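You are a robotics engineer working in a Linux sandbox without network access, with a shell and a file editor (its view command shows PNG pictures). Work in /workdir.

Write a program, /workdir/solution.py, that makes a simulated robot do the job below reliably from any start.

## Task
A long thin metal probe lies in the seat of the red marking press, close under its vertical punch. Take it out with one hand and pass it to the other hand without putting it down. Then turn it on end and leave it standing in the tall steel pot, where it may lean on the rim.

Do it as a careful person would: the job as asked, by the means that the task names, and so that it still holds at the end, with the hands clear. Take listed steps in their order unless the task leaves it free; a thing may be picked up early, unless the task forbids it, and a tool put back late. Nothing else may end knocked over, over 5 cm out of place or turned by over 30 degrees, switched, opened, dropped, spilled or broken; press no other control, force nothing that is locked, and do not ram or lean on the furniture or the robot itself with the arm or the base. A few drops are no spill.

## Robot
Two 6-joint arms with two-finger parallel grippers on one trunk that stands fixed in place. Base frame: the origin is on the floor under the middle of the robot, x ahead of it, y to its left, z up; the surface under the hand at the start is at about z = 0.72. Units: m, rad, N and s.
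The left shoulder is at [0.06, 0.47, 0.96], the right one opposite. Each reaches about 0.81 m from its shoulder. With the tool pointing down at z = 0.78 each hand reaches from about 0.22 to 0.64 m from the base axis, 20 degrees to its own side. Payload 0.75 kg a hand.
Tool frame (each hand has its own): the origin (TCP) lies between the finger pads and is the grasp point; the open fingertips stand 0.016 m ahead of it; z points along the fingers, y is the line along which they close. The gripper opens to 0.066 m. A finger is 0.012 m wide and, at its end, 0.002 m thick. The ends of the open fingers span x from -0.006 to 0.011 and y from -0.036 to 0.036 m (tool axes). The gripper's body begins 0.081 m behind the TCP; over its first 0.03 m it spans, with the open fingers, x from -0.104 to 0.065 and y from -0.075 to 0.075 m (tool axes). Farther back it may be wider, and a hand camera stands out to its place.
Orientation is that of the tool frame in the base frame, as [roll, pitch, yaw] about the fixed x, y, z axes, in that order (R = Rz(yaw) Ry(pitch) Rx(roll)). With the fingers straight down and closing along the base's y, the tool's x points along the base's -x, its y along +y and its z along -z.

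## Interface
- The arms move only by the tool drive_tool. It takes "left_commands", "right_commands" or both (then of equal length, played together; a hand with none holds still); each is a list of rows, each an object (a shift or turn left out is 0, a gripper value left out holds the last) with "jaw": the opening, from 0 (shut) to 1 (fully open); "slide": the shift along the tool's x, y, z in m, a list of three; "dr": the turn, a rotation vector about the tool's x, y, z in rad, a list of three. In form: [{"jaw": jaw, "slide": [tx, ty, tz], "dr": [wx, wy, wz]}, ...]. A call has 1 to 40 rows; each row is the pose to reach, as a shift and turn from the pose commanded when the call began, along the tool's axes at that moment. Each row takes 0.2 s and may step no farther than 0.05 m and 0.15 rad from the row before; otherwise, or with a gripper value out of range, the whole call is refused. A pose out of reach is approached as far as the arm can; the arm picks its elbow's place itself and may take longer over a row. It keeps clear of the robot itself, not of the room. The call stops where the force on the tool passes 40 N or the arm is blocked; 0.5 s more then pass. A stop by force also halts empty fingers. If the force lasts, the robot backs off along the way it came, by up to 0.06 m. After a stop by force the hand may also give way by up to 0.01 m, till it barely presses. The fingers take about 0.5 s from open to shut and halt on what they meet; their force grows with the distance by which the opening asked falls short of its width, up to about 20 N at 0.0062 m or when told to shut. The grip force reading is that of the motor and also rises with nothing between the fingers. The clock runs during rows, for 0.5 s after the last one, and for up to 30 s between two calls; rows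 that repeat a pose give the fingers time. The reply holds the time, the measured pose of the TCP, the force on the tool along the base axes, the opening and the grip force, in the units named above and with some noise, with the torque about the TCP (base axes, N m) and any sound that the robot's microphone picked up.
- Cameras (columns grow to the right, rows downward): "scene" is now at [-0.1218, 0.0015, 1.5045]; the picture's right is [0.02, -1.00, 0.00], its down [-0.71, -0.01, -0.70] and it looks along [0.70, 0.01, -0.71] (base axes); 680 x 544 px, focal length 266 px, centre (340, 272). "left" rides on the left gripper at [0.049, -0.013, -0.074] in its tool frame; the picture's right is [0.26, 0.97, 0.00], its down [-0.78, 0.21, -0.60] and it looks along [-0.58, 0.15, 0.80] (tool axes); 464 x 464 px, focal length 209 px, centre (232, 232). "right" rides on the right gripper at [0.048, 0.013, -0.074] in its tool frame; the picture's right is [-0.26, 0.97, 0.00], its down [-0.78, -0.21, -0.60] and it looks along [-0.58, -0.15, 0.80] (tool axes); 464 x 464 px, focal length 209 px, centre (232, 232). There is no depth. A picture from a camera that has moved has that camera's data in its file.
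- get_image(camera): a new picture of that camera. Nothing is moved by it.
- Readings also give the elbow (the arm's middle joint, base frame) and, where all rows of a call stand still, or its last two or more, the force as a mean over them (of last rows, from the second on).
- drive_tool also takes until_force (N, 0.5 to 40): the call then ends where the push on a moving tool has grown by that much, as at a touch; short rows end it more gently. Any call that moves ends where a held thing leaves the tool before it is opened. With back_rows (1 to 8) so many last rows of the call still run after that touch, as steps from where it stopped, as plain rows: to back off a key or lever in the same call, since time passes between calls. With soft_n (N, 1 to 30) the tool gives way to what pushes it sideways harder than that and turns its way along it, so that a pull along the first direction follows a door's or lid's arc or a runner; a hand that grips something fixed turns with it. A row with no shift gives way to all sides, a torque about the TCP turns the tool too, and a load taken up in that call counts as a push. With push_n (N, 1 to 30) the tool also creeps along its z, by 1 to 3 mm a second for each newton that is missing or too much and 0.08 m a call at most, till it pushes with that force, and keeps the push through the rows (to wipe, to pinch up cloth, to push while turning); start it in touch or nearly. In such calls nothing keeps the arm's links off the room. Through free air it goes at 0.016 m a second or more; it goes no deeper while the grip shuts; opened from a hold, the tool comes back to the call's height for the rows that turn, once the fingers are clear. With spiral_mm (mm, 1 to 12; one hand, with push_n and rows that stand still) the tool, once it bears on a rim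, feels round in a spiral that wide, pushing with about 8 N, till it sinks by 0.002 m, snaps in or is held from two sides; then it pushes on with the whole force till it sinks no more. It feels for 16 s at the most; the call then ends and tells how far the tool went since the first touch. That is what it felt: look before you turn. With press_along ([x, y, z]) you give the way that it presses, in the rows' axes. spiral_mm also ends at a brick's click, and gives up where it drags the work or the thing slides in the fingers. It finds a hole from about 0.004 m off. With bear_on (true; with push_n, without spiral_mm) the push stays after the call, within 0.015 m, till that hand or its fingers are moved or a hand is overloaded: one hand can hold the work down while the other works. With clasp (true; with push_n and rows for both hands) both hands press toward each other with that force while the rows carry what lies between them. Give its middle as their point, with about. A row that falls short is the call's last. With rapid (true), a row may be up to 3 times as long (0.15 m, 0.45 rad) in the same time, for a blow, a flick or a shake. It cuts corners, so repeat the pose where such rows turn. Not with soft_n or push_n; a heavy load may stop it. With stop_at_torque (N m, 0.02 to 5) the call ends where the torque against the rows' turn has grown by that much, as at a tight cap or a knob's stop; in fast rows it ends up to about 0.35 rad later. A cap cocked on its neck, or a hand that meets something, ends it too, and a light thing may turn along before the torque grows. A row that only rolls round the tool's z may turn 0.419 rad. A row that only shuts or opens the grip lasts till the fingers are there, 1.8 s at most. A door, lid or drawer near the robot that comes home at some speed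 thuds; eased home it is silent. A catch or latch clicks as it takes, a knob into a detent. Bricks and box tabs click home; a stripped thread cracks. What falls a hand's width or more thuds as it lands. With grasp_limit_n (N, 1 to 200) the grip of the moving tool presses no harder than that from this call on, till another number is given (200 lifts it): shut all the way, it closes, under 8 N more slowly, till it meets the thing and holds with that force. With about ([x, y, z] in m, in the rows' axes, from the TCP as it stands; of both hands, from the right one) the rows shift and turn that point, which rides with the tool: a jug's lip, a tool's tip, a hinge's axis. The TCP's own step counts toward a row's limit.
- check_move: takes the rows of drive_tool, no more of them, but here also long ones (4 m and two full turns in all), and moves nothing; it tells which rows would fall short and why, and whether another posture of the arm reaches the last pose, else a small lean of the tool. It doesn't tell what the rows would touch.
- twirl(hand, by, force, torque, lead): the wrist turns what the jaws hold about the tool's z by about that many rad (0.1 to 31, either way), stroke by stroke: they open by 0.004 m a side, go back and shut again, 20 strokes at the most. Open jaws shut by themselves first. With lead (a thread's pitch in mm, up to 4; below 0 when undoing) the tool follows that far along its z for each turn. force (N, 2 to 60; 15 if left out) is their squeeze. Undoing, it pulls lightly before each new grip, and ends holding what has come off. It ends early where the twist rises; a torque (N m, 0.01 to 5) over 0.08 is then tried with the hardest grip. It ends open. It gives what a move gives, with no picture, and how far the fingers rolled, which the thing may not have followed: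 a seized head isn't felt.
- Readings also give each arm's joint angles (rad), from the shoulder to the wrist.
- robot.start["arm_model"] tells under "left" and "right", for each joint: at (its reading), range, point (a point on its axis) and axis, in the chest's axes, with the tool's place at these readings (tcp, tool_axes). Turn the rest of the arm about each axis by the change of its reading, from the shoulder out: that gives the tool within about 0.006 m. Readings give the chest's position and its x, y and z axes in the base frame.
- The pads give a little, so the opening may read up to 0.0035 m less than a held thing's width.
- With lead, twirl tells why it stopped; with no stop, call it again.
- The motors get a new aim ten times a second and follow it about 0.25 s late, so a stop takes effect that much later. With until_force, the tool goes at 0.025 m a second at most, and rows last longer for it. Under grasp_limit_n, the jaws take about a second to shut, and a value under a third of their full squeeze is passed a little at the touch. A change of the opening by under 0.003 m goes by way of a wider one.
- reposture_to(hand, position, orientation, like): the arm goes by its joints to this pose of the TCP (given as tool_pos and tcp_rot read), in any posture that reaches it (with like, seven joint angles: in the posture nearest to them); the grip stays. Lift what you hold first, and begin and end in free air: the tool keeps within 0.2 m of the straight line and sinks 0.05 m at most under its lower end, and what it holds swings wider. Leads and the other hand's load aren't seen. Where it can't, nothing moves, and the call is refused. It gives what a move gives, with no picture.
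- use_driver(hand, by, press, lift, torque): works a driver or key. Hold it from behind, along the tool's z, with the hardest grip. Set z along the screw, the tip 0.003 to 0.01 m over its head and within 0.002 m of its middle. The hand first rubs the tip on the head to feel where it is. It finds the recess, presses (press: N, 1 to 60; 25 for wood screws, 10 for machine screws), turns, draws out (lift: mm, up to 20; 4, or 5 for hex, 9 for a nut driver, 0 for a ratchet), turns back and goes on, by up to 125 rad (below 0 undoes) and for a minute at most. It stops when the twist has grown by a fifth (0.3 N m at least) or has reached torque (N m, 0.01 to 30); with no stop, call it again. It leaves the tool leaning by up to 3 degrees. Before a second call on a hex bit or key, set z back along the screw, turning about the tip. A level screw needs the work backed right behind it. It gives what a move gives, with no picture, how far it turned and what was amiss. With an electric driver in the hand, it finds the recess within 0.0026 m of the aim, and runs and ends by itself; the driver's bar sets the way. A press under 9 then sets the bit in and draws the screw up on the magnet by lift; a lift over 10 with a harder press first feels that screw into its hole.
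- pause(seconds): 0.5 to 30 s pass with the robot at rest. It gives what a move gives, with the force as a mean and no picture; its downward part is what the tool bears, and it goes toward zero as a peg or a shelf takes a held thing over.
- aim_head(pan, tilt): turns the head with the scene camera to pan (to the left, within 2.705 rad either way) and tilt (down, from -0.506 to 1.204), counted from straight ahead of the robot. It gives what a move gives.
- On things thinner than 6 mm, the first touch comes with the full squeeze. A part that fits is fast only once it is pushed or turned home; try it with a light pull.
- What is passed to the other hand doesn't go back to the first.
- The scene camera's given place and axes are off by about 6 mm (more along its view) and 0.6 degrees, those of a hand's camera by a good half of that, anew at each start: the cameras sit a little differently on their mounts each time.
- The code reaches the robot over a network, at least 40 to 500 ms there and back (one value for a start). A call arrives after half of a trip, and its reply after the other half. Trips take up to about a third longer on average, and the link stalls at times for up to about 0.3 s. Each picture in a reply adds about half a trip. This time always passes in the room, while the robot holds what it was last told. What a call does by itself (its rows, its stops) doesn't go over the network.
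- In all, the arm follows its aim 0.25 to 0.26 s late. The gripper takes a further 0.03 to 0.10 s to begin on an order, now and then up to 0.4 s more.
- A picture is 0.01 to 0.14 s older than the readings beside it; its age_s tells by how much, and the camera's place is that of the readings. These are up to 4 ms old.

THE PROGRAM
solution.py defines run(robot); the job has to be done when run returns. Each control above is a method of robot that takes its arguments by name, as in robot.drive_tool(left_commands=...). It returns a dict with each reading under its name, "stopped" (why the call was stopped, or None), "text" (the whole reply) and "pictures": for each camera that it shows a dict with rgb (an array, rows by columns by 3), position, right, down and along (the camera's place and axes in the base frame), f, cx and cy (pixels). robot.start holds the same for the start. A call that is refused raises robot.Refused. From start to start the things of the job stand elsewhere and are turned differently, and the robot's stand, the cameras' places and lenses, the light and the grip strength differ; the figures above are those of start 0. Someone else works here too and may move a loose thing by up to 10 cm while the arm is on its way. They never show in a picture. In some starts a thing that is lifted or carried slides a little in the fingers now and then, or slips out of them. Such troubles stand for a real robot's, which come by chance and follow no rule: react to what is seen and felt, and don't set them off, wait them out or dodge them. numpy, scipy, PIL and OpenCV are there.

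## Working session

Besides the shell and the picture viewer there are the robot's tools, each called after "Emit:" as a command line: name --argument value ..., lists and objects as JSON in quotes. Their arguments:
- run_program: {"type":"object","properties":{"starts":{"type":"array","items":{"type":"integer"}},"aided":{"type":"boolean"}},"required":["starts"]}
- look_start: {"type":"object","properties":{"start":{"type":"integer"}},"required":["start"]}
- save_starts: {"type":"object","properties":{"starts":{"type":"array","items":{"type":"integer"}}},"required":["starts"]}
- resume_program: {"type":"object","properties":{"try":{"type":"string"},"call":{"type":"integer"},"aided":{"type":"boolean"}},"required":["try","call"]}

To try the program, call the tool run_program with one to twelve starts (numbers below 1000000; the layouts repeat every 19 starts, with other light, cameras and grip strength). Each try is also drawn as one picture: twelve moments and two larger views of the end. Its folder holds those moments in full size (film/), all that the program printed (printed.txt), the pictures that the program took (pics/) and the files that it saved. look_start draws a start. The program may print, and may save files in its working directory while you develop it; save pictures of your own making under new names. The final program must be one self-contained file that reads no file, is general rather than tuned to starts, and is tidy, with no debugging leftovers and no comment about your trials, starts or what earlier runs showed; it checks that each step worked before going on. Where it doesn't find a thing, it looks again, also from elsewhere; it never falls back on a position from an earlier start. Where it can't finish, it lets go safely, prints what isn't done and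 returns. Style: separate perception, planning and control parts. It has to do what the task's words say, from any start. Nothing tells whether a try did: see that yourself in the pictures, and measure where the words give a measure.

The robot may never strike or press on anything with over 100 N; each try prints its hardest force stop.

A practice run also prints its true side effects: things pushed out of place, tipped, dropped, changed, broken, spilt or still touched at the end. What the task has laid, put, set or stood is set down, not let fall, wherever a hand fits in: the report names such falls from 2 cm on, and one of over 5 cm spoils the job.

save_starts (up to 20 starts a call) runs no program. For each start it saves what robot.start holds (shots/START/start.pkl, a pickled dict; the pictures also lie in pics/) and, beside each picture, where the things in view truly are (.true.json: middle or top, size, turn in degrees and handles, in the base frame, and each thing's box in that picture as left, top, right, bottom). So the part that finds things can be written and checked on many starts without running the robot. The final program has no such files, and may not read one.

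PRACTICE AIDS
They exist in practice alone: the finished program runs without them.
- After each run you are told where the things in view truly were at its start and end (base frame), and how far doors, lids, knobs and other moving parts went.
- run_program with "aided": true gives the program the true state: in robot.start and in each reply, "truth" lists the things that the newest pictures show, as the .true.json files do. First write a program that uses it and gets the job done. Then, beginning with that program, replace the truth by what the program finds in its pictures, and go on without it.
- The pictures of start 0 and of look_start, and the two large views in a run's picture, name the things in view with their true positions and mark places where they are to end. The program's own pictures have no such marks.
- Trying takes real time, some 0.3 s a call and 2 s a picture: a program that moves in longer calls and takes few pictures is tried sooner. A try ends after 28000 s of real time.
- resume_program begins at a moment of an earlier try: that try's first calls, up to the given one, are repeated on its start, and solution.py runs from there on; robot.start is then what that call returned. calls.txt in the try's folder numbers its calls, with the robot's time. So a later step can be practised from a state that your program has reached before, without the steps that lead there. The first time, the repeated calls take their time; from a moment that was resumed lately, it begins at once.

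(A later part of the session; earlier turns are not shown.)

```bash
cd /workdir && cat build.sh && wc -l src/*.py && cat src/00_head.py src/10_press.py
```

```text
#!/bin/sh
cd /workdir && cat src/*.py "$@" > solution.py && python -c "import solution"
  141 src/00_head.py
  313 src/10_press.py
   64 src/20_pot.py
  157 src/30_probe.py
  191 src/40_plan.py
  138 src/50_arm.py
  296 src/60_job.py
 1300 total
"""Take the probe out of the marking press, pass it from hand to hand, and stand it in the pot."""
import itertools

import cv2
import numpy as np
from scipy import ndimage
from scipy.optimize import least_squares
from scipy.spatial.transform import Rotation

BENCH_Z = 0.72
UP = np.array([0.0, 0.0, 1.0])


# ======================================================================================
# Geometry
# ======================================================================================

def unit(v):
    v = np.asarray(v, float)
    return v / np.linalg.norm(v, axis=-1, keepdims=True)


def rot(vector):
    return cv2.Rodrigues(np.asarray(vector, float))[0]


def rotvec(R):
    return Rotation.from_matrix(R).as_rotvec()


def pose(R=np.eye(3), p=(0, 0, 0)):
    T = np.eye(4)
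    T[:3, :3], T[:3, 3] = R, p
    return T


def inverse(T):
    return pose(T[:3, :3].T, -T[:3, :3].T @ T[:3, 3])


def apply(T, points):
    return np.asarray(points) @ T[:3, :3].T + T[:3, 3]


def shifted(T, shift):
    return pose(T[:3, :3], T[:3, 3] + shift)


def step_pose(step):
    """The pose given by a rotation vector and a shift."""
    return pose(rot(step[:3]), step[3:])


def pose_step(T):
    return np.r_[rotvec(T[:3, :3]), T[:3, 3]]


def frame(z, x_hint):
    z = unit(z)
    x = unit(np.asarray(x_hint) - z * np.dot(x_hint, z))
    return np.column_stack([x, np.cross(z, x), z])


def angle_about(axis, a, b):
    """The turn about the axis that takes direction a toward direction b."""
    return np.arctan2(axis @ np.cross(a, b), a @ b - (a @ axis) * (b @ axis))


def between(A, B, shift, turn):
    """Poses on the straight way from A to B, in steps of at most this shift and turn."""
    way, arc = B[:3, 3] - A[:3, 3], rotvec(B[:3, :3] @ A[:3, :3].T)
    count = int(max(np.linalg.norm(way) / shift, np.linalg.norm(arc) / turn)) + 1
    return [pose(rot(arc * t) @ A[:3, :3], A[:3, 3] + way * t) for t in np.arange(1, count + 1) / count]


def read_pose(readings, hand):
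    return pose(Rotation.from_euler("xyz", readings[hand + "_tcp_rot"]).as_matrix(), readings[hand + "_tool_pos"])


class Kinematics:
    """One arm's six joints as screw axes in the base frame."""

    JOINTS = [0, 1, 3, 4, 5, 6]

    def __init__(self, start, hand):
        model = {key: np.array(value) for key, value in start["arm_model"][hand].items()}
        chest = pose(np.array(start["chest axes"]).T, start["chest position"])
        self.at, self.range = model["at"][self.JOINTS], model["range"][self.JOINTS]
        self.points = apply(chest, model["point"][self.JOINTS])
        self.axes = unit(model["axis"][self.JOINTS] @ chest[:3, :3].T)
        self.tool = chest @ pose(rot(rotvec(model["tool_axes"].T)), model["tcp"])
        self.shoulder = self.points[1]

    def forward(self, q):
        T = np.eye(4)
        for axis, point, turn in zip(self.axes, self.points, q - self.at):
            R = rot(axis * turn)
            T = T @ pose(R, point - R @ point)
        return T @ self.tool

    def solve(self, T):
        """The joints for a tool pose, with the elbow up and the wrist bent forward, or None."""
        axes = self.axes
        upper, fore = self.points[2] - self.shoulder, self.points[4] - self.points[2]
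        wrist = apply(T @ inverse(self.tool), self.points[4]) - self.shoulder
        cosine = (wrist @ wrist - upper @ upper - fore @ fore) / (
            2 * np.linalg.norm(upper) * np.linalg.norm(fore))
        if abs(cosine) > 1:
            return None
        waist = angle_about(axes[0], upper + fore, wrist)
        elbow = np.arccos(cosine) - angle_about(axes[2], upper, fore)
        lift = angle_about(axes[1], upper + rot(axes[2] * elbow) @ fore, rot(-axes[0] * waist) @ wrist)
        arm = rot(axes[0] * waist) @ rot(axes[1] * lift) @ rot(axes[2] * elbow)
        hand = arm.T @ T[:3, :3] @ self.tool[:3, :3].T
        pointing = hand @ axes[5]
        along = np.sign(axes[3] @ fore) * np.sign(axes[5] @ self.tool[:3, 2])
        bend = np.arccos(np.clip(along * axes[3] @ pointing, -1, 1)) - self.at[4]
        roll = angle_about(axes[3], rot(axes[4] * bend) @ axes[5], pointing)
        twist = angle_about(axes[5], axes[4], (rot(axes[3] * roll) @ rot(axes[4] * bend)).T @ hand @ axes[4])
        q = self.at + [waist, lift, elbow, roll, bend, twist]
        return (q + np.pi) % (2 * np.pi) - np.pi

    def margin(self, q):
        """How far (rad) the joints are from their limits, a straight elbow and a straight wrist."""
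        if q is None:
            return -1.0
        return min(np.min(q - self.range[:, 0]), np.min(self.range[:, 1] - q), q[2] - 0.3, q[4] - 0.25)

    def ease(self, poses):
        """The least margin at any of these tool poses."""
        return min(self.margin(self.solve(T)) for T in poses)

    def path(self, start, end):
        """Joint angles on the straight way from start to end, one set for each row of a move."""
        poses = [self.forward(q) for q in np.linspace(start, end, 9)]
        steps = 8 * np.array([pose_step(inverse(A) @ B) for A, B in zip(poses, poses[1:])])
        turn, shift = (np.linalg.norm(part, axis=1).max() for part in (steps[:, :3], steps[:, 3:]))
        count = int(max(turn / 0.11, shift / 0.03, np.abs(end - start).max() / 0.15)) + 1
        return list(np.linspace(start, end, count + 1)[1:])


# ======================================================================================
# Perception
# ======================================================================================

class View:
    """A white-balanced picture and the pose of the camera that took it."""

    def __init__(self, camera, picture, joints=None, fingers_open=True):
        self.camera, self.joints = camera, joints
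        rgb = picture["rgb"].astype(np.float32)
        grey = rgb.mean(2)
        neutral = (rgb.max(2) < 250) & (np.ptp(rgb, axis=2) < 0.3 * grey)
        neutral &= grey >= np.percentile(grey[neutral], 70)
        cast = np.median(rgb[neutral], axis=0)
        self.rgb = rgb * (cast.mean() / cast)
        self.grey = self.rgb.mean(2)
        self.f = picture["f"]
        self.centre = np.array([picture["cx"], picture["cy"]]) - 0.5
        axes = np.column_stack([picture["right"], picture["down"], picture["along"]])
        self.read_pose = self.pose = pose(rot(rotvec(axes)), picture["position"])
        self.hidden = grown(filled(grey.shape, finger_outlines(self) if fingers_open else []), 9)

    @property
    def eye(self):
        return self.pose[:3, 3]

    def pixels(self, points, T=None):
        """Project points of the base frame, or of a frame T given in the camera's."""
        p = apply(inverse(self.pose) if T is None else T, points)
        return p[..., :2] / np.maximum(p[..., 2:], 1e-3) * self.f + self.centre

    def rays(self, pixels):
        p = (np.asarray(pixels, float) - self.centre) / self.f
        return unit(np.concatenate([p, np.ones_like(p[..., :1])], -1) @ self.pose[:3, :3].T)

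    def at_height(self, pixels, z):
        rays = self.rays(pixels)
        return self.eye + rays * ((z - self.eye[2]) / rays[..., 2:])

    def shows(self, pixels, border=1):
        return np.all((pixels >= border) & (pixels <= np.array(self.grey.shape[::-1]) - 1 - border), -1)


def sample(image, pixels):
    """Interpolated image values at an array of pixels of any shape."""
    flat = np.asarray(pixels, np.float32).reshape(-1, 2)
    padded = np.pad(flat, ((0, -len(flat) % 1024), (0, 0))).reshape(-1, 1024, 2)
    values = cv2.remap(image, padded, None, cv2.INTER_LINEAR, borderMode=cv2.BORDER_REPLICATE)
    return values.reshape(-1, *image.shape[2:])[:len(flat)].reshape(*np.shape(pixels)[:-1], *image.shape[2:])


def filled(shape, polygons):
    mask = np.zeros(shape, np.uint8)
    for polygon in polygons:
        cv2.fillPoly(mask, [np.clip(polygon * 16, -1e5, 1e5).round().astype(np.int32)], 1, shift=4)
    return mask


def grown(mask, pixels):
    return cv2.dilate(mask, cv2.getStructuringElement(cv2.MORPH_ELLIPSE, (2 * pixels + 1,) * 2))


# ---- The hand's own fingers

# Outlines of the open fingers in the right hand's picture, from the tip's corner on; the left
# hand's picture is its mirror image. The same corners in the tool frame follow.
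FINGER_OUTLINES = [
    np.array([(164, 207), (172, 220), (135, 420), (110, 464), (0, 464), (0, 290), (70, 262)], float),
    np.array([(304, 172), (464, 178), (464, 405), (440, 415), (400, 378), (306, 191)], float)]
FINGER_CORNERS = np.array([(0.007, -0.033, 0.015), (0.007, 0.033, 0.015)])


def finger_outlines(view):
    if view.camera == "scene":
        return []
    if view.camera == "right":
        return FINGER_OUTLINES
    return [outline * (-1, 1) + (2 * view.centre[0], 0) for outline in FINGER_OUTLINES]


def camera_shift(views, mount):
    """How far the hand's camera sits from its given place, told by the fingertips, or None.

    The fingers are dark in every picture, what lies behind them only in some.
    """
    view, reach, radius = views[0], 16, 22
    bright = np.max([v.grey / np.percentile(v.grey, 90) for v in views], axis=0).astype(np.float32)
    moves = []
    for outline in finger_outlines(view):
        inside = filled(bright.shape, [outline])
        outer, inner = grown(inside, 2) - inside, inside & grown(1 - inside, 2)
        x, y = outline[0].astype(int)
        window = np.s_[y - radius:y + radius + 1, x - radius:x + radius + 1]
        template = outer[window] / outer[window].sum() - inner[window] / inner[window].sum()
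        around = bright[y - radius - reach:y + radius + reach + 1, x - radius - reach:x + radius + reach + 1]
        _, contrast, _, place = cv2.minMaxLoc(cv2.matchTemplate(around, template.astype(np.float32), cv2.TM_CCORR))
        if contrast < 0.25:
            return None
        moves.append(np.array(place) - reach)
    corners = FINGER_CORNERS * (1, 1 if view.camera == "right" else -1, 1)
    seen = view.pixels(corners, inverse(mount)) + moves
    return least_squares(
        lambda shift: (view.pixels(corners, inverse(mount @ pose(p=shift))) - seen).ravel(), np.zeros(3)).x


# ---- The press

class Block:
    """A box with rounded edges."""

    def __init__(self, low, high, radius=0.0):
        self.low, self.high, self.radius = np.array(low), np.array(high), radius
        self.corners = np.array(list(itertools.product(*zip(self.low + radius, self.high - radius))))

    def outline(self, view, T):
        """The straight pieces of the block's outline, as pairs of points on the block."""
        eye = inverse(T)[:3, 3]
        order = cv2.convexHull(view.pixels(self.corners, T).astype(np.float32), returnPoints=False)[:, 0]
        ends = np.stack([self.corners[order], self.corners[np.roll(order, -1)]], 1)
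        normals = unit(np.cross(ends[:, 0] - eye, ends[:, 1] - eye))
        normals *= np.sign(np.sum(normals * (ends[:, 0] - self.corners.mean(0)), 1))[:, None]
        return ends + self.radius * normals[:, None]

    def polygon(self, view, T):
        return view.pixels(self.outline(view, T).reshape(-1, 3), T)

    def distance(self, points):
        return np.linalg.norm(points - np.clip(points, self.low, self.high), axis=-1)


# The press's frame: origin in the seat under the punch, x to its back, y along the seat, z up.
SEAT_HEIGHT = 0.042
RED_BLOCKS = [Block((-0.043, -0.069, -SEAT_HEIGHT), (0.110, 0.069, -0.019), 0.003),   # foot
              Block((0.047, -0.0215, -0.030), (0.105, 0.0215, 0.156), 0.010),         # column
              Block((-0.020, -0.0217, 0.095), (0.070, 0.0217, 0.156), 0.008)]         # head
STEEL_BLOCKS = [Block((-0.014, -0.050, -0.019), (0.014, 0.050, 0.006)),               # seat
                Block((-0.009, -0.009, 0.050), (0.009, 0.009, 0.215)),                # ram
                Block((0.011, -0.042, 0.114), (0.039, -0.020, 0.142))]                # lever's hub
LEVER = Block((-0.025, -0.046, 0.140), (0.035, -0.022, 0.360))


def press_pose(x, y, z, yaw):
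    return pose(rot(UP * yaw), (x, y, z))


def red_mask(view):
    rgb = cv2.GaussianBlur(view.rgb, (0, 0), 0.7)
    red, other = rgb[..., 0], rgb[..., 1:].max(2)
    return ((red - other) / (red + other + 6) > 0.21).astype(np.uint8)


def match_press(view, red, T, reach):
    """Slide the press's shape over the red mask: the overlap (1 at best) and the pose so turned."""
    pad = reach + 4
    shape = (red.shape[0] + 2 * pad, red.shape[1] + 2 * pad)
    body = filled(shape, [b.polygon(view, T) + pad for b in RED_BLOCKS])
    steel = filled(shape, [b.polygon(view, T) + pad for b in STEEL_BLOCKS])
    weight = (body * (1 - steel) - (grown(body, 4) - body).astype(np.float32))[reach:-reach, reach:-reach]
    x, y, w, h = cv2.boundingRect((weight != 0).astype(np.uint8))
    if (weight > 0).sum() < 100:
        return 0.0, T
    around = np.pad(red, pad).astype(np.float32)[y:y + h + 2 * reach, x:x + w + 2 * reach]
    _, score, _, place = cv2.minMaxLoc(cv2.matchTemplate(around, weight[y:y + h, x:x + w], cv2.TM_CCORR))
    middle = np.array([x + w / 2, y + h / 2]) - 4
    before, after = view.rays([middle, middle + place - reach]) @ view.pose[:3, :3]
    return score / (weight > 0).sum(), pose(rot(np.cross(before, after))) @ T


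def search_press(view):
    """The pose of the red patch that is most like the press, standing on the bench, or None."""
    red = red_mask(view)
    _, _, stats, middles = cv2.connectedComponentsWithStats(grown(red, 2))
    best, found = 0.55, None
    for area, middle in zip(stats[1:, cv2.CC_STAT_AREA], middles[1:]):
        if area < 200 or view.rays(middle)[2] > -0.2:
            continue
        spot = view.at_height(middle, BENCH_Z + 0.08)
        for yaw in np.radians(np.arange(-180, 180, 10)):
            guess = press_pose(*spot[:2], BENCH_Z + SEAT_HEIGHT, yaw) @ pose(p=(-0.04, 0, 0))
            score, T = match_press(view, red, inverse(view.pose) @ guess, 14)
            if score > best:
                place = view.at_height(view.pixels(np.zeros(3), T), guess[2, 3])
                best, found = score, press_pose(*place, yaw)
    return found


def press_edges(view, red, T, reach):
    """Points of the press's outline, where each is seen, the outline's normals, and how many were tried."""
    blocks = RED_BLOCKS + STEEL_BLOCKS
    covers = [grown(filled(red.shape, [b.polygon(view, T)]), 2) for b in blocks]
    points, normals = [], []
    for index, block in enumerate(RED_BLOCKS):
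        hidden = np.max([view.hidden] + covers[:index] + covers[index + 1:], axis=0)
        middle = view.pixels(block.corners, T).mean(0)
        for ends in block.outline(view, T):
            a, b = view.pixels(ends, T)
            count = min(int(np.linalg.norm(b - a) / 2) + 1, 100)
            along = ends[0] + np.outer((np.arange(count) + 0.5) / count, ends[1] - ends[0])
            pixels = view.pixels(along, T)
            along = along[view.shows(pixels, 4) & (sample(hidden, pixels) == 0)]
            normal = unit([b[1] - a[1], a[0] - b[0] + 1e-9])
            points += list(along)
            normals += [normal * np.sign(normal @ (a - middle))] * len(along)
    if not points:
        return np.zeros((0, 3)), np.zeros((0, 2)), np.zeros((0, 2)), 1
    points, normals = np.array(points), np.array(normals)
    steps = np.arange(-reach - 3, reach + 3.1, 0.5)
    lines = view.pixels(points, T)[:, None] + steps[:, None] * normals[:, None]
    is_red = sample(red.astype(np.float32), lines) > 0.5
    runs = np.lib.stride_tricks.sliding_window_view(is_red, 9, axis=1)
    border = runs[..., :4].all(-1) & ~runs[..., 4:].any(-1)
    first = np.argmin(np.where(border, np.abs(steps[3:-5]), np.inf), axis=1)
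    colours = sample(view.rgb, lines)[np.arange(len(points))[:, None], first[:, None] + np.arange(9)]
    change = colours[:, -1] - colours[:, 0]
    outside = np.einsum("ijk,ik->ij", colours - colours[:, :1], change) / (np.sum(change ** 2, 1)[:, None] + 1e-6)
    offsets = steps[first + 8] + 0.25 - 0.5 * np.clip(outside, 0, 1).sum(1)
    seen = view.pixels(points, T) + offsets[:, None] * normals
    hit = border.any(1)
    return points[hit], seen[hit], normals[hit], len(points)


def fit_press(view, guess):
    """The press's pose in the camera's frame and its covariance, from its outline, or None."""
    red = red_mask(view)
    expected = inverse(view.pose) @ guess
    sight = unit(apply(expected, (0.03, 0, 0.04)))
    _, start = max((match_press(view, red, pose(rot(sight * roll)) @ expected, 60)
                    for roll in np.radians([-8, -4, 0, 4, 8])), key=lambda match: match[0])
    step = np.zeros(6)
    for reach in (10, 8, 6, 4, 3, 2):
        points, seen, normals, tried = press_edges(view, red, step_pose(step) @ start, reach)
        if len(points) < 25:
            return None

        def misfit(step):
            gaps = np.sum((view.pixels(points, step_pose(step) @ start) - seen) * normals, 1)
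            return np.r_[gaps, step[:3] / 0.1, step[3:] / 0.03]

        fit = least_squares(misfit, step, loss="cauchy", f_scale=max(0.7, reach / 4), x_scale=[1] * 3 + [0.2] * 3)
        step = fit.x
    if np.sum(np.abs(fit.fun[:-6]) < 1.0) < 0.55 * tried:
        return None
    return step_pose(step) @ start, 2.0 ** 2 * np.linalg.inv(fit.jac.T @ fit.jac)


# ---- Self-calibration

class Calibration:
    """Finds the joints' zero errors and the press's place from all pictures of the press together."""

    JOINT_SPREAD = np.radians([1.5, 1.0, 1.0, 4.0, 2.5, 2.5])
    CAMERA_SPREAD = np.r_[np.radians([0.4] * 3), 0.003, 0.003, 0.004]
    POSTURE_SPREAD = np.r_[np.radians([0.45] * 3), [0.002] * 3]

    def __init__(self, kinematics, mounts):
        self.kinematics, self.mounts = kinematics, mounts
        self.values = {"press": np.array([0, 0, BENCH_Z + SEAT_HEIGHT, 0]), "scene": np.zeros(6),
                       "left": np.zeros(12), "right": np.zeros(12)}
        self.shifts = {}
        self.sightings = []

    @property
    def press(self):
        return press_pose(*self.values["press"])

    def set_press(self, T):
        self.values["press"] = np.r_[T[:3, 3], np.arctan2(T[1, 0], T[0, 0])]
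        self.sightings = []

    def offsets(self, hand):
        return self.values[hand][6:]

    def mount(self, hand):
        return self.mounts[hand] @ step_pose(self.values[hand][:6])

    def corrected(self, hand, joints, read):
        """The true pose of something that rides on the hand, from the pose that is read."""
        forward = self.kinematics[hand].forward
        return forward(joints + self.offsets(hand)) @ inverse(forward(joints)) @ read

    def camera_pose(self, view):
        T = view.read_pose @ step_pose(self.values[view.camera][:6])
        return T if view.camera == "scene" else self.corrected(view.camera, view.joints, T)

    def measure_mount(self, hand, views):
        shift = camera_shift(views, self.mounts[hand]) if views else None
        if shift is not None:
            self.shifts[hand] = self.values[hand][3:6] = shift

    def add(self, view, T, covariance):
        spread = self.POSTURE_SPREAD * (0.3 if view.camera == "scene" else 1)
        weight = np.linalg.cholesky(np.linalg.inv(covariance + np.diag(spread ** 2))).T
        self.sightings.append((view, T, weight))
        self.solve()

    def solve(self):
        cuts = np.cumsum([len(v) for v in self.values.values()])[:-1]

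        def misfit(x):
            self.values = dict(zip(self.values, np.split(x, cuts)))
            terms = [weight @ pose_step(inverse(self.camera_pose(view)) @ self.press @ inverse(T))
                     for view, T, weight in self.sightings]
            terms += [[(self.values["press"][2] - BENCH_Z - SEAT_HEIGHT) / 0.002],
                      self.values["scene"] / (1.5 * self.CAMERA_SPREAD)]
            for hand in self.kinematics:
                terms += [self.values[hand][:6] / self.CAMERA_SPREAD, self.offsets(hand) / self.JOINT_SPREAD]
            terms += [(self.values[hand][3:6] - shift) / 0.0007 for hand, shift in self.shifts.items()]
            return np.concatenate(terms)

        misfit(least_squares(misfit, np.concatenate(list(self.values.values())), loss="soft_l1", f_scale=2.0,
                             x_scale="jac", ftol=1e-5).x)
```

```bash
cd /workdir && cat src/20_pot.py src/30_probe.py
```

```text
# ---- The pot

POT_HEIGHT, POT_DEPTH, MOUTH_RADIUS = 0.110, 0.103, 0.0295


def level_grid(middle, reach, step):
    """Points of a level square about the middle, rows along y and columns along x."""
    ticks = np.arange(-reach, reach + step / 2, step)
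    return middle + np.stack(np.meshgrid(ticks, ticks, [0.0]), -1)[:, :, 0]


def shade_at(view, points):
    """The logarithm of the brightness at these points, and which of them are in sight."""
    pixels = view.pixels(points)
    return np.log(sample(view.grey, pixels) + 25), view.shows(pixels) & (sample(view.hidden, pixels) == 0)


def fit_mouth(view, middle):
    """The middle of the round dark mouth near this point, and the share of its edge that is seen."""
    angles = np.linspace(0, 2 * np.pi, 72, endpoint=False)
    spokes = np.column_stack([np.cos(angles), np.sin(angles), 0 * angles])
    pixel = np.linalg.norm(middle - view.eye) / view.f
    radius, span = MOUTH_RADIUS, max(0.0015, pixel)
    for reach in (0.006, 0.003):
        radii = radius + np.arange(-reach, reach, 0.00025)
        (inner, _), (outer, seen) = (shade_at(view, middle + (radii[:, None] + side) * spokes[:, None])
                                     for side in (-span, span))
        rise, seen = outer - inner, seen.all(1)
        good = seen & (rise.max(1) > 0.15)
        if good.sum() < 36:
            return middle, 0.0
        edge = (middle + radii[rise.argmax(1), None] * spokes)[good, :2]
        fit = least_squares(lambda c: np.linalg.norm(edge - c[:2], axis=1) - c[2], np.r_[middle[:2], radius],
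                            loss="cauchy", f_scale=span / 2)
        middle, radius = np.r_[fit.x[:2], middle[2]], fit.x[2]
    on_circle = np.sum(np.abs(fit.fun) < 0.75 * span) / max(seen.sum(), 48)
    return middle, on_circle * (abs(radius - MOUTH_RADIUS) < 0.0035)


def find_pot(view, around, reach):
    """The middle of the pot's mouth within reach of a point, or None."""
    step = 0.002
    grid = level_grid(np.r_[around[:2], BENCH_Z + POT_HEIGHT], reach + 0.04, step)
    shade, seen = shade_at(view, grid)
    shade = np.where(seen, cv2.GaussianBlur(shade, (0, 0), 0.7), np.nan)
    angles = np.linspace(0, 2 * np.pi, 32, endpoint=False)
    contrast = np.zeros(shade.shape)
    for spoke in np.column_stack([np.sin(angles), np.cos(angles)]) / step:
        inner, outer = (np.roll(shade, -np.round(spoke * radius).astype(int), (0, 1))
                        for radius in (MOUTH_RADIUS - 0.005, MOUTH_RADIUS + 0.004))
        contrast += np.nan_to_num(np.tanh((outer - inner) / 0.4)) / len(angles)
    best, found = 2.5 if view.camera == "scene" else 1.9, None
    for peak in map(tuple, np.argwhere((contrast == ndimage.maximum_filter(contrast, 15)) & (contrast > 0.5))):
        middle, roundness = fit_mouth(view, grid[peak])
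        distance = np.where(np.isnan(shade), np.inf, np.linalg.norm(grid - middle, axis=-1))
        inside, outside = shade[distance < 0.025], shade[(distance > 0.034) & (distance < 0.045)]
        if roundness > 0.6 and len(inside) and len(outside):
            darkness = np.percentile(outside, 30) - np.percentile(inside, 85)
            score = contrast[peak] + roundness + np.clip(darkness, 0, 1)
            if score > best:
                best, found = score, middle
    return found


# ---- The probe. It is given by its two ends; when it is held, the one in the fingers comes first.

PROBE_LENGTH, PROBE_RADIUS = 0.199, 0.002


def thinness(shade, seen, cell):
    """Above 0 where something as thin as the probe stands out from both its sides along the rows."""
    width = 2 * round(PROBE_RADIUS / cell) - 1
    kernel = np.ones((1, 2 * width + 3), np.uint8)
    shade = cv2.blur(shade, (1, 3))
    ridges = cv2.morphologyEx(shade, cv2.MORPH_CLOSE, kernel) - cv2.morphologyEx(shade, cv2.MORPH_OPEN, kernel)
    ridges = cv2.blur(ridges, (width, 1))
    level = max(0.045, 3.5 * np.median(ridges[seen])) if seen.any() else 1
    return np.where(seen, (ridges - level) / (ridges + level), -0.05).astype(np.float32)


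class Trace:
    """A thin rod followed through a picture, from a start point to its free end."""

    STEP, CELL = 0.002, 0.0005

    def __init__(self, view, start, end, beyond, offset, slope):
        """Try all lines that pass the start within the offset and head for the end within the slope."""
        self.eye, along = view.eye, unit(end - start)
        across = unit(np.cross(along, start - view.eye))
        lengths = np.arange(0, np.linalg.norm(end - start) + beyond, self.STEP)
        half = int((offset + slope * lengths[-1] + 0.02) / self.CELL)
        sides = np.arange(-half, half + 1) * self.CELL
        shade, seen = shade_at(view, start + lengths[:, None, None] * along + sides[:, None] * across)
        score, line, last = self.best_line(thinness(shade, seen, self.CELL), offset, slope)
        line = line + self.centring(shade, line[:last + 1])
        points = start + lengths[:, None] * along + ((line - half) * self.CELL)[:, None] * across
        facing = abs(unit(points[last] - view.eye) @ along)
        overhang = self.STEP + PROBE_RADIUS * facing / np.sqrt(1.05 - facing ** 2)
        self.ends = np.array([points[0], points[last] - overhang * unit(points[-1] - points[0])])
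        self.length, self.clarity = lengths[last] - overhang, score / (last + 1)
        self.end_seen = last + 5 <= len(points) and bool(shade_at(view, points[last:last + 5])[1].all())

    def best_line(self, evidence, offset, slope):
        """The line that gathers most evidence: that sum, its column in each row, and its last row."""
        rows = np.arange(len(evidence), dtype=np.float32)[:, None]
        columns = evidence.shape[1] // 2 + np.arange(-int(offset / self.CELL), int(offset / self.CELL) + 1)
        drift = slope * len(rows) * self.STEP / self.CELL
        best = (-np.inf,)
        for shift in np.linspace(-drift, drift, 2 * int(drift / 1.5) + 3):
            places = (columns + rows * shift / len(rows)).astype(np.float32)
            sums = np.cumsum(cv2.remap(evidence, places, rows + 0 * places, cv2.INTER_LINEAR), axis=0)
            last, column = np.unravel_index(sums.argmax(), sums.shape)
            if sums[last, column] > best[0]:
                best = sums[last, column], places[:, column], last
        return best

    def centring(self, shade, line):
        """The shift in columns that puts the line midway between the rod's two edges."""
        shifts, radius = np.arange(-3, 3.1, 0.5), PROBE_RADIUS / self.CELL
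        edges = np.sqrt(np.abs(np.gradient(shade, axis=1)))
        left, right = (sample(edges, np.stack(np.broadcast_arrays(
            line[:, None] + shifts + side, np.arange(len(line))[:, None]), -1)).mean(0) for side in (-radius, radius))
        return shifts[np.argmax(left * right)]

    def is_clear(self, least_length):
        return self.clarity > 0.3 and self.length > least_length and self.end_seen

    def planes(self):
        """Normals of the plane of sight that holds the rod, and of the one across it at its end."""
        rays = self.ends - self.eye
        flat = unit(np.cross(*rays))
        return flat, unit(np.cross(flat, rays[1]))


def triangulate(traces, expected):
    """The probe that agrees with the traces toward its second end, or None if they disagree."""
    rows, goals = [], []
    for trace in traces:
        flat, cross = trace.planes()
        for share, normal in (0.3, flat), (1.0, flat), (1.0, cross):
            rows.append(np.r_[(1 - share) * normal, share * normal])
            goals.append(normal @ trace.eye)
    trust = 0.04
    ends = np.linalg.lstsq(np.vstack([rows, trust * np.eye(6)]), np.r_[goals, trust * expected.ravel()], rcond=None)[0]
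    if np.abs(np.array(rows) @ ends - goals).max() > 0.003:
        return None
    return np.array([ends[3:] + PROBE_LENGTH * unit(ends[:3] - ends[3:]), ends[3:]])


def find_seated_probe(view, press):
    """Where along the seat the probe's right end lies, or None."""
    start, end = apply(press, [(0, -0.052, 0), (0, -PROBE_LENGTH / 2, 0)])
    trace = Trace(view, start, end, beyond=0.06, offset=0.005, slope=0.08)
    return -0.052 - trace.length if trace.is_clear(0.028) else None


def find_held_probe(views, expected):
    """The probe that one hand holds out, from two pictures of the other hand, or None."""
    start = expected[0] + 0.25 * (expected[1] - expected[0])
    traces = [Trace(view, start, expected[1], beyond=0.07, offset=0.025, slope=0.4) for view in views]
    return triangulate(traces, expected) if all(trace.is_clear(0.08) for trace in traces) else None


def find_own_probe(view, expected, pinch):
    """The probe as it has turned about the pinch of the hand that looks, or None."""
    trace = Trace(view, pinch + 0.025 * unit(expected[1] - pinch), expected[1], beyond=0.12, offset=0.005, slope=0.06)
    ray, arm = unit(trace.ends[1] - view.eye), pinch - view.eye
    room = np.sum((expected[1] - pinch) ** 2) - arm @ arm + (ray @ arm) ** 2
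    if not trace.is_clear(0.05) or room < 0:
        return None
    tip = view.eye + ray * (ray @ arm + np.sqrt(room))
    return np.array([tip + PROBE_LENGTH * unit(pinch - tip), tip])


def sees_standing_probe(view, pot):
    """Whether the probe's upper part leans out of the pot to any side."""
    for heading in np.radians(np.arange(0, 360, 15)):
        out = rot(UP * heading)[:, 0] * (MOUTH_RADIUS - PROBE_RADIUS)
        foot = pot - 0.8 * out - UP * POT_DEPTH
        along = unit(pot + out - foot)
        trace = Trace(view, foot + 0.125 * along, foot + PROBE_LENGTH * along, beyond=0.03, offset=0.008, slope=0.15)
        if trace.is_clear(0.06) and trace.length < 0.09 and trace.clarity > 0.4:
            return True
    return False


def search_lying_probe(view, around, reach):
    """Thin straight things of the probe's length that lie alone on the bench, the likeliest first."""
    step, found = 0.002, []
    square = level_grid(np.zeros(3), reach + PROBE_LENGTH / 2, step)
    rows = int(PROBE_LENGTH / step)
    for angle in np.radians(np.arange(0, 180, 1.5)):
        R = rot(UP * angle)
        grid = np.r_[around[:2], BENCH_Z + PROBE_RADIUS] + square @ R.T
        evidence = thinness(*shade_at(view, grid), step)
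        body, stub = cv2.blur(evidence, (1, rows)), cv2.blur(evidence, (3, 15))
        beside = np.max([np.roll(body, side * gap, 1) for side in (-1, 1) for gap in range(5, 12, 2)], axis=0)
        beyond = (np.roll(stub, rows // 2 + 12, 0) + np.roll(stub, -rows // 2 - 12, 0)) / 2
        score = np.where(np.linalg.norm(square, axis=-1) < reach, body - np.maximum(beside, beyond), 0)
        peak = np.unravel_index(score.argmax(), score.shape)
        found.append((score[peak], grid[peak] + np.outer((-0.5, 0.5), R[:, 1] * PROBE_LENGTH)))
    probes = []
    for score, probe in sorted(found, key=lambda item: -item[0]):
        if score > 0.45 and all(np.linalg.norm(probe.mean(0) - other.mean(0)) > 0.05 for other in probes):
            probes.append(probe)
    return probes[:3]


def find_lying_probe(views, expected):
    """The probe at rest, from two close pictures, or None if the thing has another length."""
    tips = []
    for ends in expected[::-1], expected:
        start = ends[0] + 0.25 * (ends[1] - ends[0])
        traces = [Trace(view, start, ends[1], beyond=0.06, offset=0.025, slope=0.15) for view in views]
        probe = triangulate(traces, ends) if all(trace.is_clear(0.1) for trace in traces) else None
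        if probe is None:
            return None
        tips.append(probe[1])
    return np.array(tips) if abs(np.linalg.norm(tips[1] - tips[0]) - PROBE_LENGTH) < 0.015 else None
```

```bash
cd /workdir && cat src/40_plan.py src/50_arm.py
```

```text
# ======================================================================================
# Planning
# ======================================================================================

PINCH = np.array([0.002, 0.0, 0.003])       # where the probe is to cross the pads
FINGERTIP = np.array([-0.001, 0.0, 0.0155])
HANDOVER_SLANT, HANDOVER_OVERLAP, HANDOVER_Z = 0.3, 0.035, 0.94
TRAVEL_Z = 0.885                            # above all loose things on the bench
HAND_POINTS = np.array([(0, y, z) for y, z in ((0, 0.016), (-0.03, 0), (0.03, 0), (-0.05, -0.04), (0.05, -0.04))]
                       + [(0.075, 0, -0.06), (0, 0, -0.22)]
                       + list(itertools.product((-0.104, -0.05, 0, 0.065), (-0.06, 0, 0.06), (-0.081, -0.12))))


def backed(T, distance, rise=0.0):
    return shifted(T, UP * rise - T[:3, 2] * distance)


def level(direction):
    return unit(direction * (1, 1, 0))


def rest_pose(kinematics, waist=None):
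    """The hand drawn in, pointing down; at the arm's outer side, it leaves the bench in view."""
    if waist is None:
        waist = -0.35
    return kinematics.forward(np.array([waist, -0.35, 1.97, 0.0, 1.55, 0.0]))


def clearance(poses, hold, press, pot):
    """The least distance of the hand, and of the probe if it holds it, from the press and the pot."""
    shape = HAND_POINTS if hold is None else np.vstack([HAND_POINTS, np.linspace(*hold, 8)])
    points = np.vstack([apply(T, shape) for T in poses])
    near_press = apply(inverse(press), points)
    pot_block = Block(pot - (0.033, 0.033, POT_HEIGHT), pot + (0.033, 0.033, 0))
    return min([block.distance(near_press).min() for block in RED_BLOCKS + STEEL_BLOCKS + [LEVER]]
               + [pot_block.distance(points).min()])


def plan_route(kinematics, start, goal, hold, press, pot):
    """Poses to swing through to the goal: straight if that is clear, else higher or drawn in."""
    shape = HAND_POINTS if hold is None else np.vstack([HAND_POINTS, hold])

    def lowest(poses):
        return min(apply(T, shape)[:, 2].min() for T in poses)

    def safety(route):
        if kinematics.ease(route[:-1] + [rest_pose(kinematics)]) < 0:
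            return -1.0
        stops = [kinematics.solve(T) for T in [start] + route]
        poses = [kinematics.forward(q) for a, b in zip(stops, stops[1:]) for q in kinematics.path(a, b)]
        floor = min(TRAVEL_Z, lowest([start, goal]))
        return min(clearance(poses, hold, press, pot) - 0.025, lowest(poses) - floor + 0.005, 0)

    drawn_in = [rest_pose(kinematics, kinematics.solve(T)[0]) for T in (start, goal)]
    routes = [[goal], [shifted(start, UP * 0.06), goal], [shifted(start, UP * 0.12), backed(goal, 0.04, 0.03), goal],
              [drawn_in[0], goal], drawn_in + [goal]]
    return routes[0] if safety(routes[0]) == 0 else max(routes, key=safety)


def looking_pose(mount, eye, target, roll):
    """The tool pose that puts its camera at the eye, with the target in the middle of the picture."""
    along = unit(target - eye)
    down = unit(UP - along * along[2])
    return pose(np.column_stack([np.cross(down, along), down, along]) @ rot(UP * roll), eye) @ inverse(mount)


def press_viewpoints(hand, kinematics, mount, press):
    """Poses that show the press with the wrist turned in different ways."""
    target = apply(press, (0.02, 0, 0.04))
    ahead = level(target - kinematics.shoulder)
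    left = np.cross(UP, ahead)
    if hand == "right":
        eyes = [(target - 0.26 * ahead + 0.02 * left + 0.22 * UP, 0.4),
                (target - 0.22 * ahead - 0.12 * left + 0.20 * UP, -0.7)]
    else:
        eyes = [(kinematics.shoulder + far * ahead + side * left + 0.13 * UP, roll)
                for far, side, roll in ((0.46, -0.02, 0.6), (0.49, 0.0, -0.4), (0.51, 0.05, -1.4))]
    poses = [looking_pose(mount, eye, target, roll) for eye, roll in eyes]
    return [T for T in poses if kinematics.ease([T]) > 0.05]


def pointing_pose(kinematics, target, distance, swerve, tilts, press, pot):
    """A pose that points the fingers at the target from above, swerved to one side, or None."""
    out = rot(UP * swerve) @ level(target - kinematics.shoulder)
    for tilt in tilts:
        R = frame(np.sin(tilt) * out - np.cos(tilt) * UP, -level(target - kinematics.shoulder))
        T = backed(pose(R, target), distance)
        if kinematics.ease([T]) > 0.1 and clearance([T], None, press, pot) > 0.025:
            return T
    return None


def pinch_pose(probe, overlap, slant, roll, pinch=PINCH):
    """The tool pose that takes the probe at the overlap from its first end.

    The probe leaves the fingers at the slant toward the camera's side; at roll 0 that is the top.
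    """
    along = unit(probe[1] - probe[0])
    R = frame(along, UP) @ rot(UP * roll) @ rot((0, -slant, 0))
    return pose(R, probe[0] + overlap * along - R @ pinch)


def hold_of(T, probe):
    """The probe in the frame of a tool that shuts on it at this pose."""
    return apply(inverse(T), probe) * (1, 0, 1)


def pinch_point(hold):
    along = unit(hold[1] - hold[0])
    return hold[0] + along * ((PINCH - hold[0]) @ along)


def placing_pose(hold, first_end, R):
    """The tool pose that puts the held probe's first end there and its length along R's z."""
    return pose(R, first_end) @ inverse(pose(frame(hold[1] - hold[0], np.cross((0, 1, 0), hold[1] - hold[0])), hold[0]))


def plan_take_out(kinematics, probe):
    """Overlap, slant and roll for the end of the probe that sticks out of the seat."""
    def score(grasp):
        T = pinch_pose(probe, *grasp)
        return min(0.15, kinematics.ease([T, backed(T, 0.1)])) + 0.05 * grasp[2] - 0.05 * abs(grasp[1] - 0.78)

    return max(itertools.product([0.018], np.radians(range(30, 60, 5)), -np.radians(range(0, 40, 5))), key=score)


def plan_pick_up(kinematics, probe, press, pot):
    """The lying probe with the end to take first, and the pose that takes it with the fingertips."""
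    def score(option):
        _, T, slant = option
        ease = kinematics.ease([T, backed(T, 0.03, 0.17)])
        room = clearance([T, shifted(T, UP * 0.08)], None, press, pot)
        return min(ease, 0.4) + 20 * min(ease - 0.03, 0) + 40 * min(room - 0.015, 0) - 0.2 * slant

    options = [(ends, pinch_pose(ends, overlap, slant, 0, FINGERTIP), slant) for ends in (probe, probe[::-1])
               for overlap in (0.04, 0.025, 0.055) for slant in np.radians([58, 68, 80, 95, 110, 125])]
    best = max(options, key=score)
    return best[:2] if score(best) > -0.6 else None


def plan_offer(kinematics, hold, press, pot):
    """The right hand's pose for the handover, over the free bench between the press and the pot."""
    def option(share, roll):
        middle = np.r_[(front + share * (pot - front))[:2], HANDOVER_Z]
        probe = middle + np.outer((-0.5, 0.5), (0, PROBE_LENGTH, 0))
        T = placing_pose(hold, probe[0], frame((0, 1, 0), UP) @ rot(UP * roll))
        taking = [pinch_pose(probe[::-1], overlap, HANDOVER_SLANT, turn)
                  for overlap, turn in ((HANDOVER_OVERLAP, -0.3), (-0.05, -0.3), (-0.05, 0.5))]
        ease = min(kinematics["right"].ease([T, backed(T, 0.08)]), kinematics["left"].ease(taking))
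        room = clearance([T], None, press, pot)
        return ease + min(np.linalg.norm((middle - pot)[:2]), 0.22) + 10 * min(room - 0.03, 0), T

    front = apply(press, (-0.26, 0.04, 0))
    options = itertools.product(np.linspace(0, 0.7, 8), np.radians([-15, 0, 15, 30, 50]))
    return max((option(*choice) for choice in options), key=lambda scored: scored[0])[1]


class Insertion:
    """The tool's poses that stand the held probe in the pot, its top leaning toward a heading.

    With sense 1 the camera's side of the hand faces that way too, with -1 it faces away.
    """

    def __init__(self, hold, pot, heading, sense):
        self.hold, self.heading, self.sense = hold, heading, sense
        out = rot(UP * heading)[:, 0]
        steep, aside = np.radians(23), np.cross(UP, out)
        back = np.sin(steep) * out + np.cos(steep) * UP
        self.arrival = self.pose(pot + 0.09 * back + 0.05 * aside, steep)
        self.beside = self.pose(pot + 0.035 * back + 0.05 * aside, steep)
        self.above = self.pose(pot + 0.02 * UP, steep)
        self.descent = [self.pose(pot - depth * (UP + out * np.tan(lean) / 2), lean)
                        for depth, lean in ((0, steep), (0.04, np.radians(19)), (POT_DEPTH - 0.02, np.radians(16)))]
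        self.standing = shifted(self.descent[-1], -UP * 0.02)
        self.away = backed(self.standing, 0.07, 0.04)

    def pose(self, foot, lean):
        R = rot(UP * self.heading) @ rot((0, lean, 0)) @ frame(-UP, (self.sense, 0, 0))
        return placing_pose(self.hold, foot - R[:, 2] * PROBE_LENGTH, R)

    def score(self, kinematics):
        tilt = np.arccos(-self.standing[2, 2])
        ease = kinematics.ease([self.arrival, self.beside, self.above, self.standing, self.away])
        return min(ease, 0.7) + 5 * min(ease - 0.1, 0) - 0.6 * abs(tilt - 0.65)


def plan_insertion(kinematics, hold, pot):
    options = [Insertion(hold, pot, heading, sense) for heading in np.radians(range(0, 360, 15)) for sense in (1, -1)]
    return max(options, key=lambda insertion: insertion.score(kinematics))


# ======================================================================================
# Control
# ======================================================================================

class Setback(Exception):
    """A step went wrong and may be tried again."""


class Link:
    """The robot and its latest readings."""

    def __init__(self, robot):
        self.robot, self.readings = robot, robot.start

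    def call(self, control, **arguments):
        try:
            self.readings = getattr(self.robot, control)(**arguments)
        except self.robot.Refused as refusal:
            raise Setback(f"a move was refused: {refusal}")
        return self.readings["stopped"]

    def picture(self, camera):
        return self.robot.get_image(camera=camera)["pictures"][camera]


class Arm:
    """Moves one hand to true poses, making up for the joints' zero errors, sag and friction."""

    FRICTION = np.array([0.002, 0.019, 0.007, 0.004, 0.004, 0.003])
    OPEN = 0.066

    def __init__(self, link, hand, calibration):
        self.link, self.hand, self.calibration = link, hand, calibration
        self.kinematics = calibration.kinematics[hand]
        self.hold = None    # the probe in the tool's frame
        self.forget_aim()

    def forget_aim(self):
        self.aim, self.sense = read_pose(self.link.readings, self.hand), np.zeros(6)

    @property
    def joints(self):
        return np.array(self.link.readings[self.hand + "_joint angles"])[Kinematics.JOINTS]

    @property
    def true_joints(self):
        return self.joints + self.calibration.offsets(self.hand)

    @property
    def pose(self):
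        return self.calibration.corrected(self.hand, self.joints, read_pose(self.link.readings, self.hand))

    @property
    def opening(self):
        return self.link.readings[self.hand + "_grip_width"]

    @property
    def feels_probe(self):
        return 0.0008 < self.opening < 0.007

    def reach(self, T):
        q = self.kinematics.solve(T)
        if self.kinematics.margin(q) < -0.15:
            raise Setback(f"a pose is out of the {self.hand} arm's reach")
        return q

    def drive(self, rows, **options):
        """Play the rows and tell whether they ended early at a touch that was asked for."""
        aim = self.aim @ step_pose(np.r_[rows[-1].get("dr", (0, 0, 0)), rows[-1].get("slide", (0, 0, 0))])
        stopped = self.link.call("drive_tool", **{self.hand + "_commands": rows}, **options)
        self.aim = aim
        if stopped or "push_n" in options:
            self.forget_aim()
        if self.hold is not None and not self.feels_probe:
            self.hold = None
            raise Setback(f"the probe slipped out of the {self.hand} hand")
        if stopped and "until_force" not in options:
            raise Setback(f"the {self.hand} arm was stopped: {stopped}")
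        return bool(stopped)

    def follow(self, path, **options):
        """Go through a list of true joint angles, each joint led by its friction."""
        before = self.true_joints
        lead = self.reach(self.aim) - before - self.FRICTION * self.sense
        aims = [self.aim]
        for q in path:
            moving = np.abs(q - before) > 0.002
            self.sense = np.where(moving, np.sign(q - before), self.sense)
            before = np.where(moving, q, before)
            aims += between(aims[-1], self.kinematics.forward(q + lead + self.FRICTION * self.sense), 0.045, 0.14)
        aims = aims[1:] + aims[-1:]
        for first in range(0, len(aims), 20):
            steps = [pose_step(inverse(self.aim) @ aim) for aim in aims[first:first + 20]]
            if self.drive([{"dr": step[:3].tolist(), "slide": step[3:].tolist()} for step in steps], **options):
                return True
        return False

    def swing(self, *poses):
        """Go through free air, straight by the joints."""
        path = [self.true_joints]
        for T in poses:
            path += self.kinematics.path(path[-1], self.reach(T))
        self.follow(path[1:])

    def glide(self, *poses, step=0.015, **options):
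        """Go in straight lines."""
        path = [self.pose]
        for T in poses:
            path += between(path[-1], T, step, 5 * step)
        return self.follow([self.reach(T) for T in path[1:]], **options)

    def settle(self, T, point=PINCH, tolerance=0.002):
        """Correct the pose until a point of the tool is where it should be."""
        for _ in range(4):
            if np.linalg.norm(apply(self.pose, point) - apply(T, point)) > tolerance:
                self.follow([self.reach(T)])

    def open(self, width=OPEN):
        self.hold = None
        self.drive([{"jaw": width / self.OPEN}] * 2)

    def shut_on(self, probe, **options):
        hold = hold_of(self.pose, probe)
        self.drive([{"jaw": 0.0}] * 3, **options)
        if not self.feels_probe:
            raise Setback(f"the {self.hand} hand missed the probe")
        self.hold = hold

    def bear_down(self):
        """Lower the hand until it bears lightly on what is under it."""
        self.drive([{"slide": [0, 0, 0]}] * 12, push_n=2, press_along=(-self.pose[2, :3]).tolist())

    def look(self):
        view = View(self.hand, self.link.picture(self.hand), self.joints, self.opening > 0.06)
        view.pose = self.calibration.camera_pose(view)
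        return view
```

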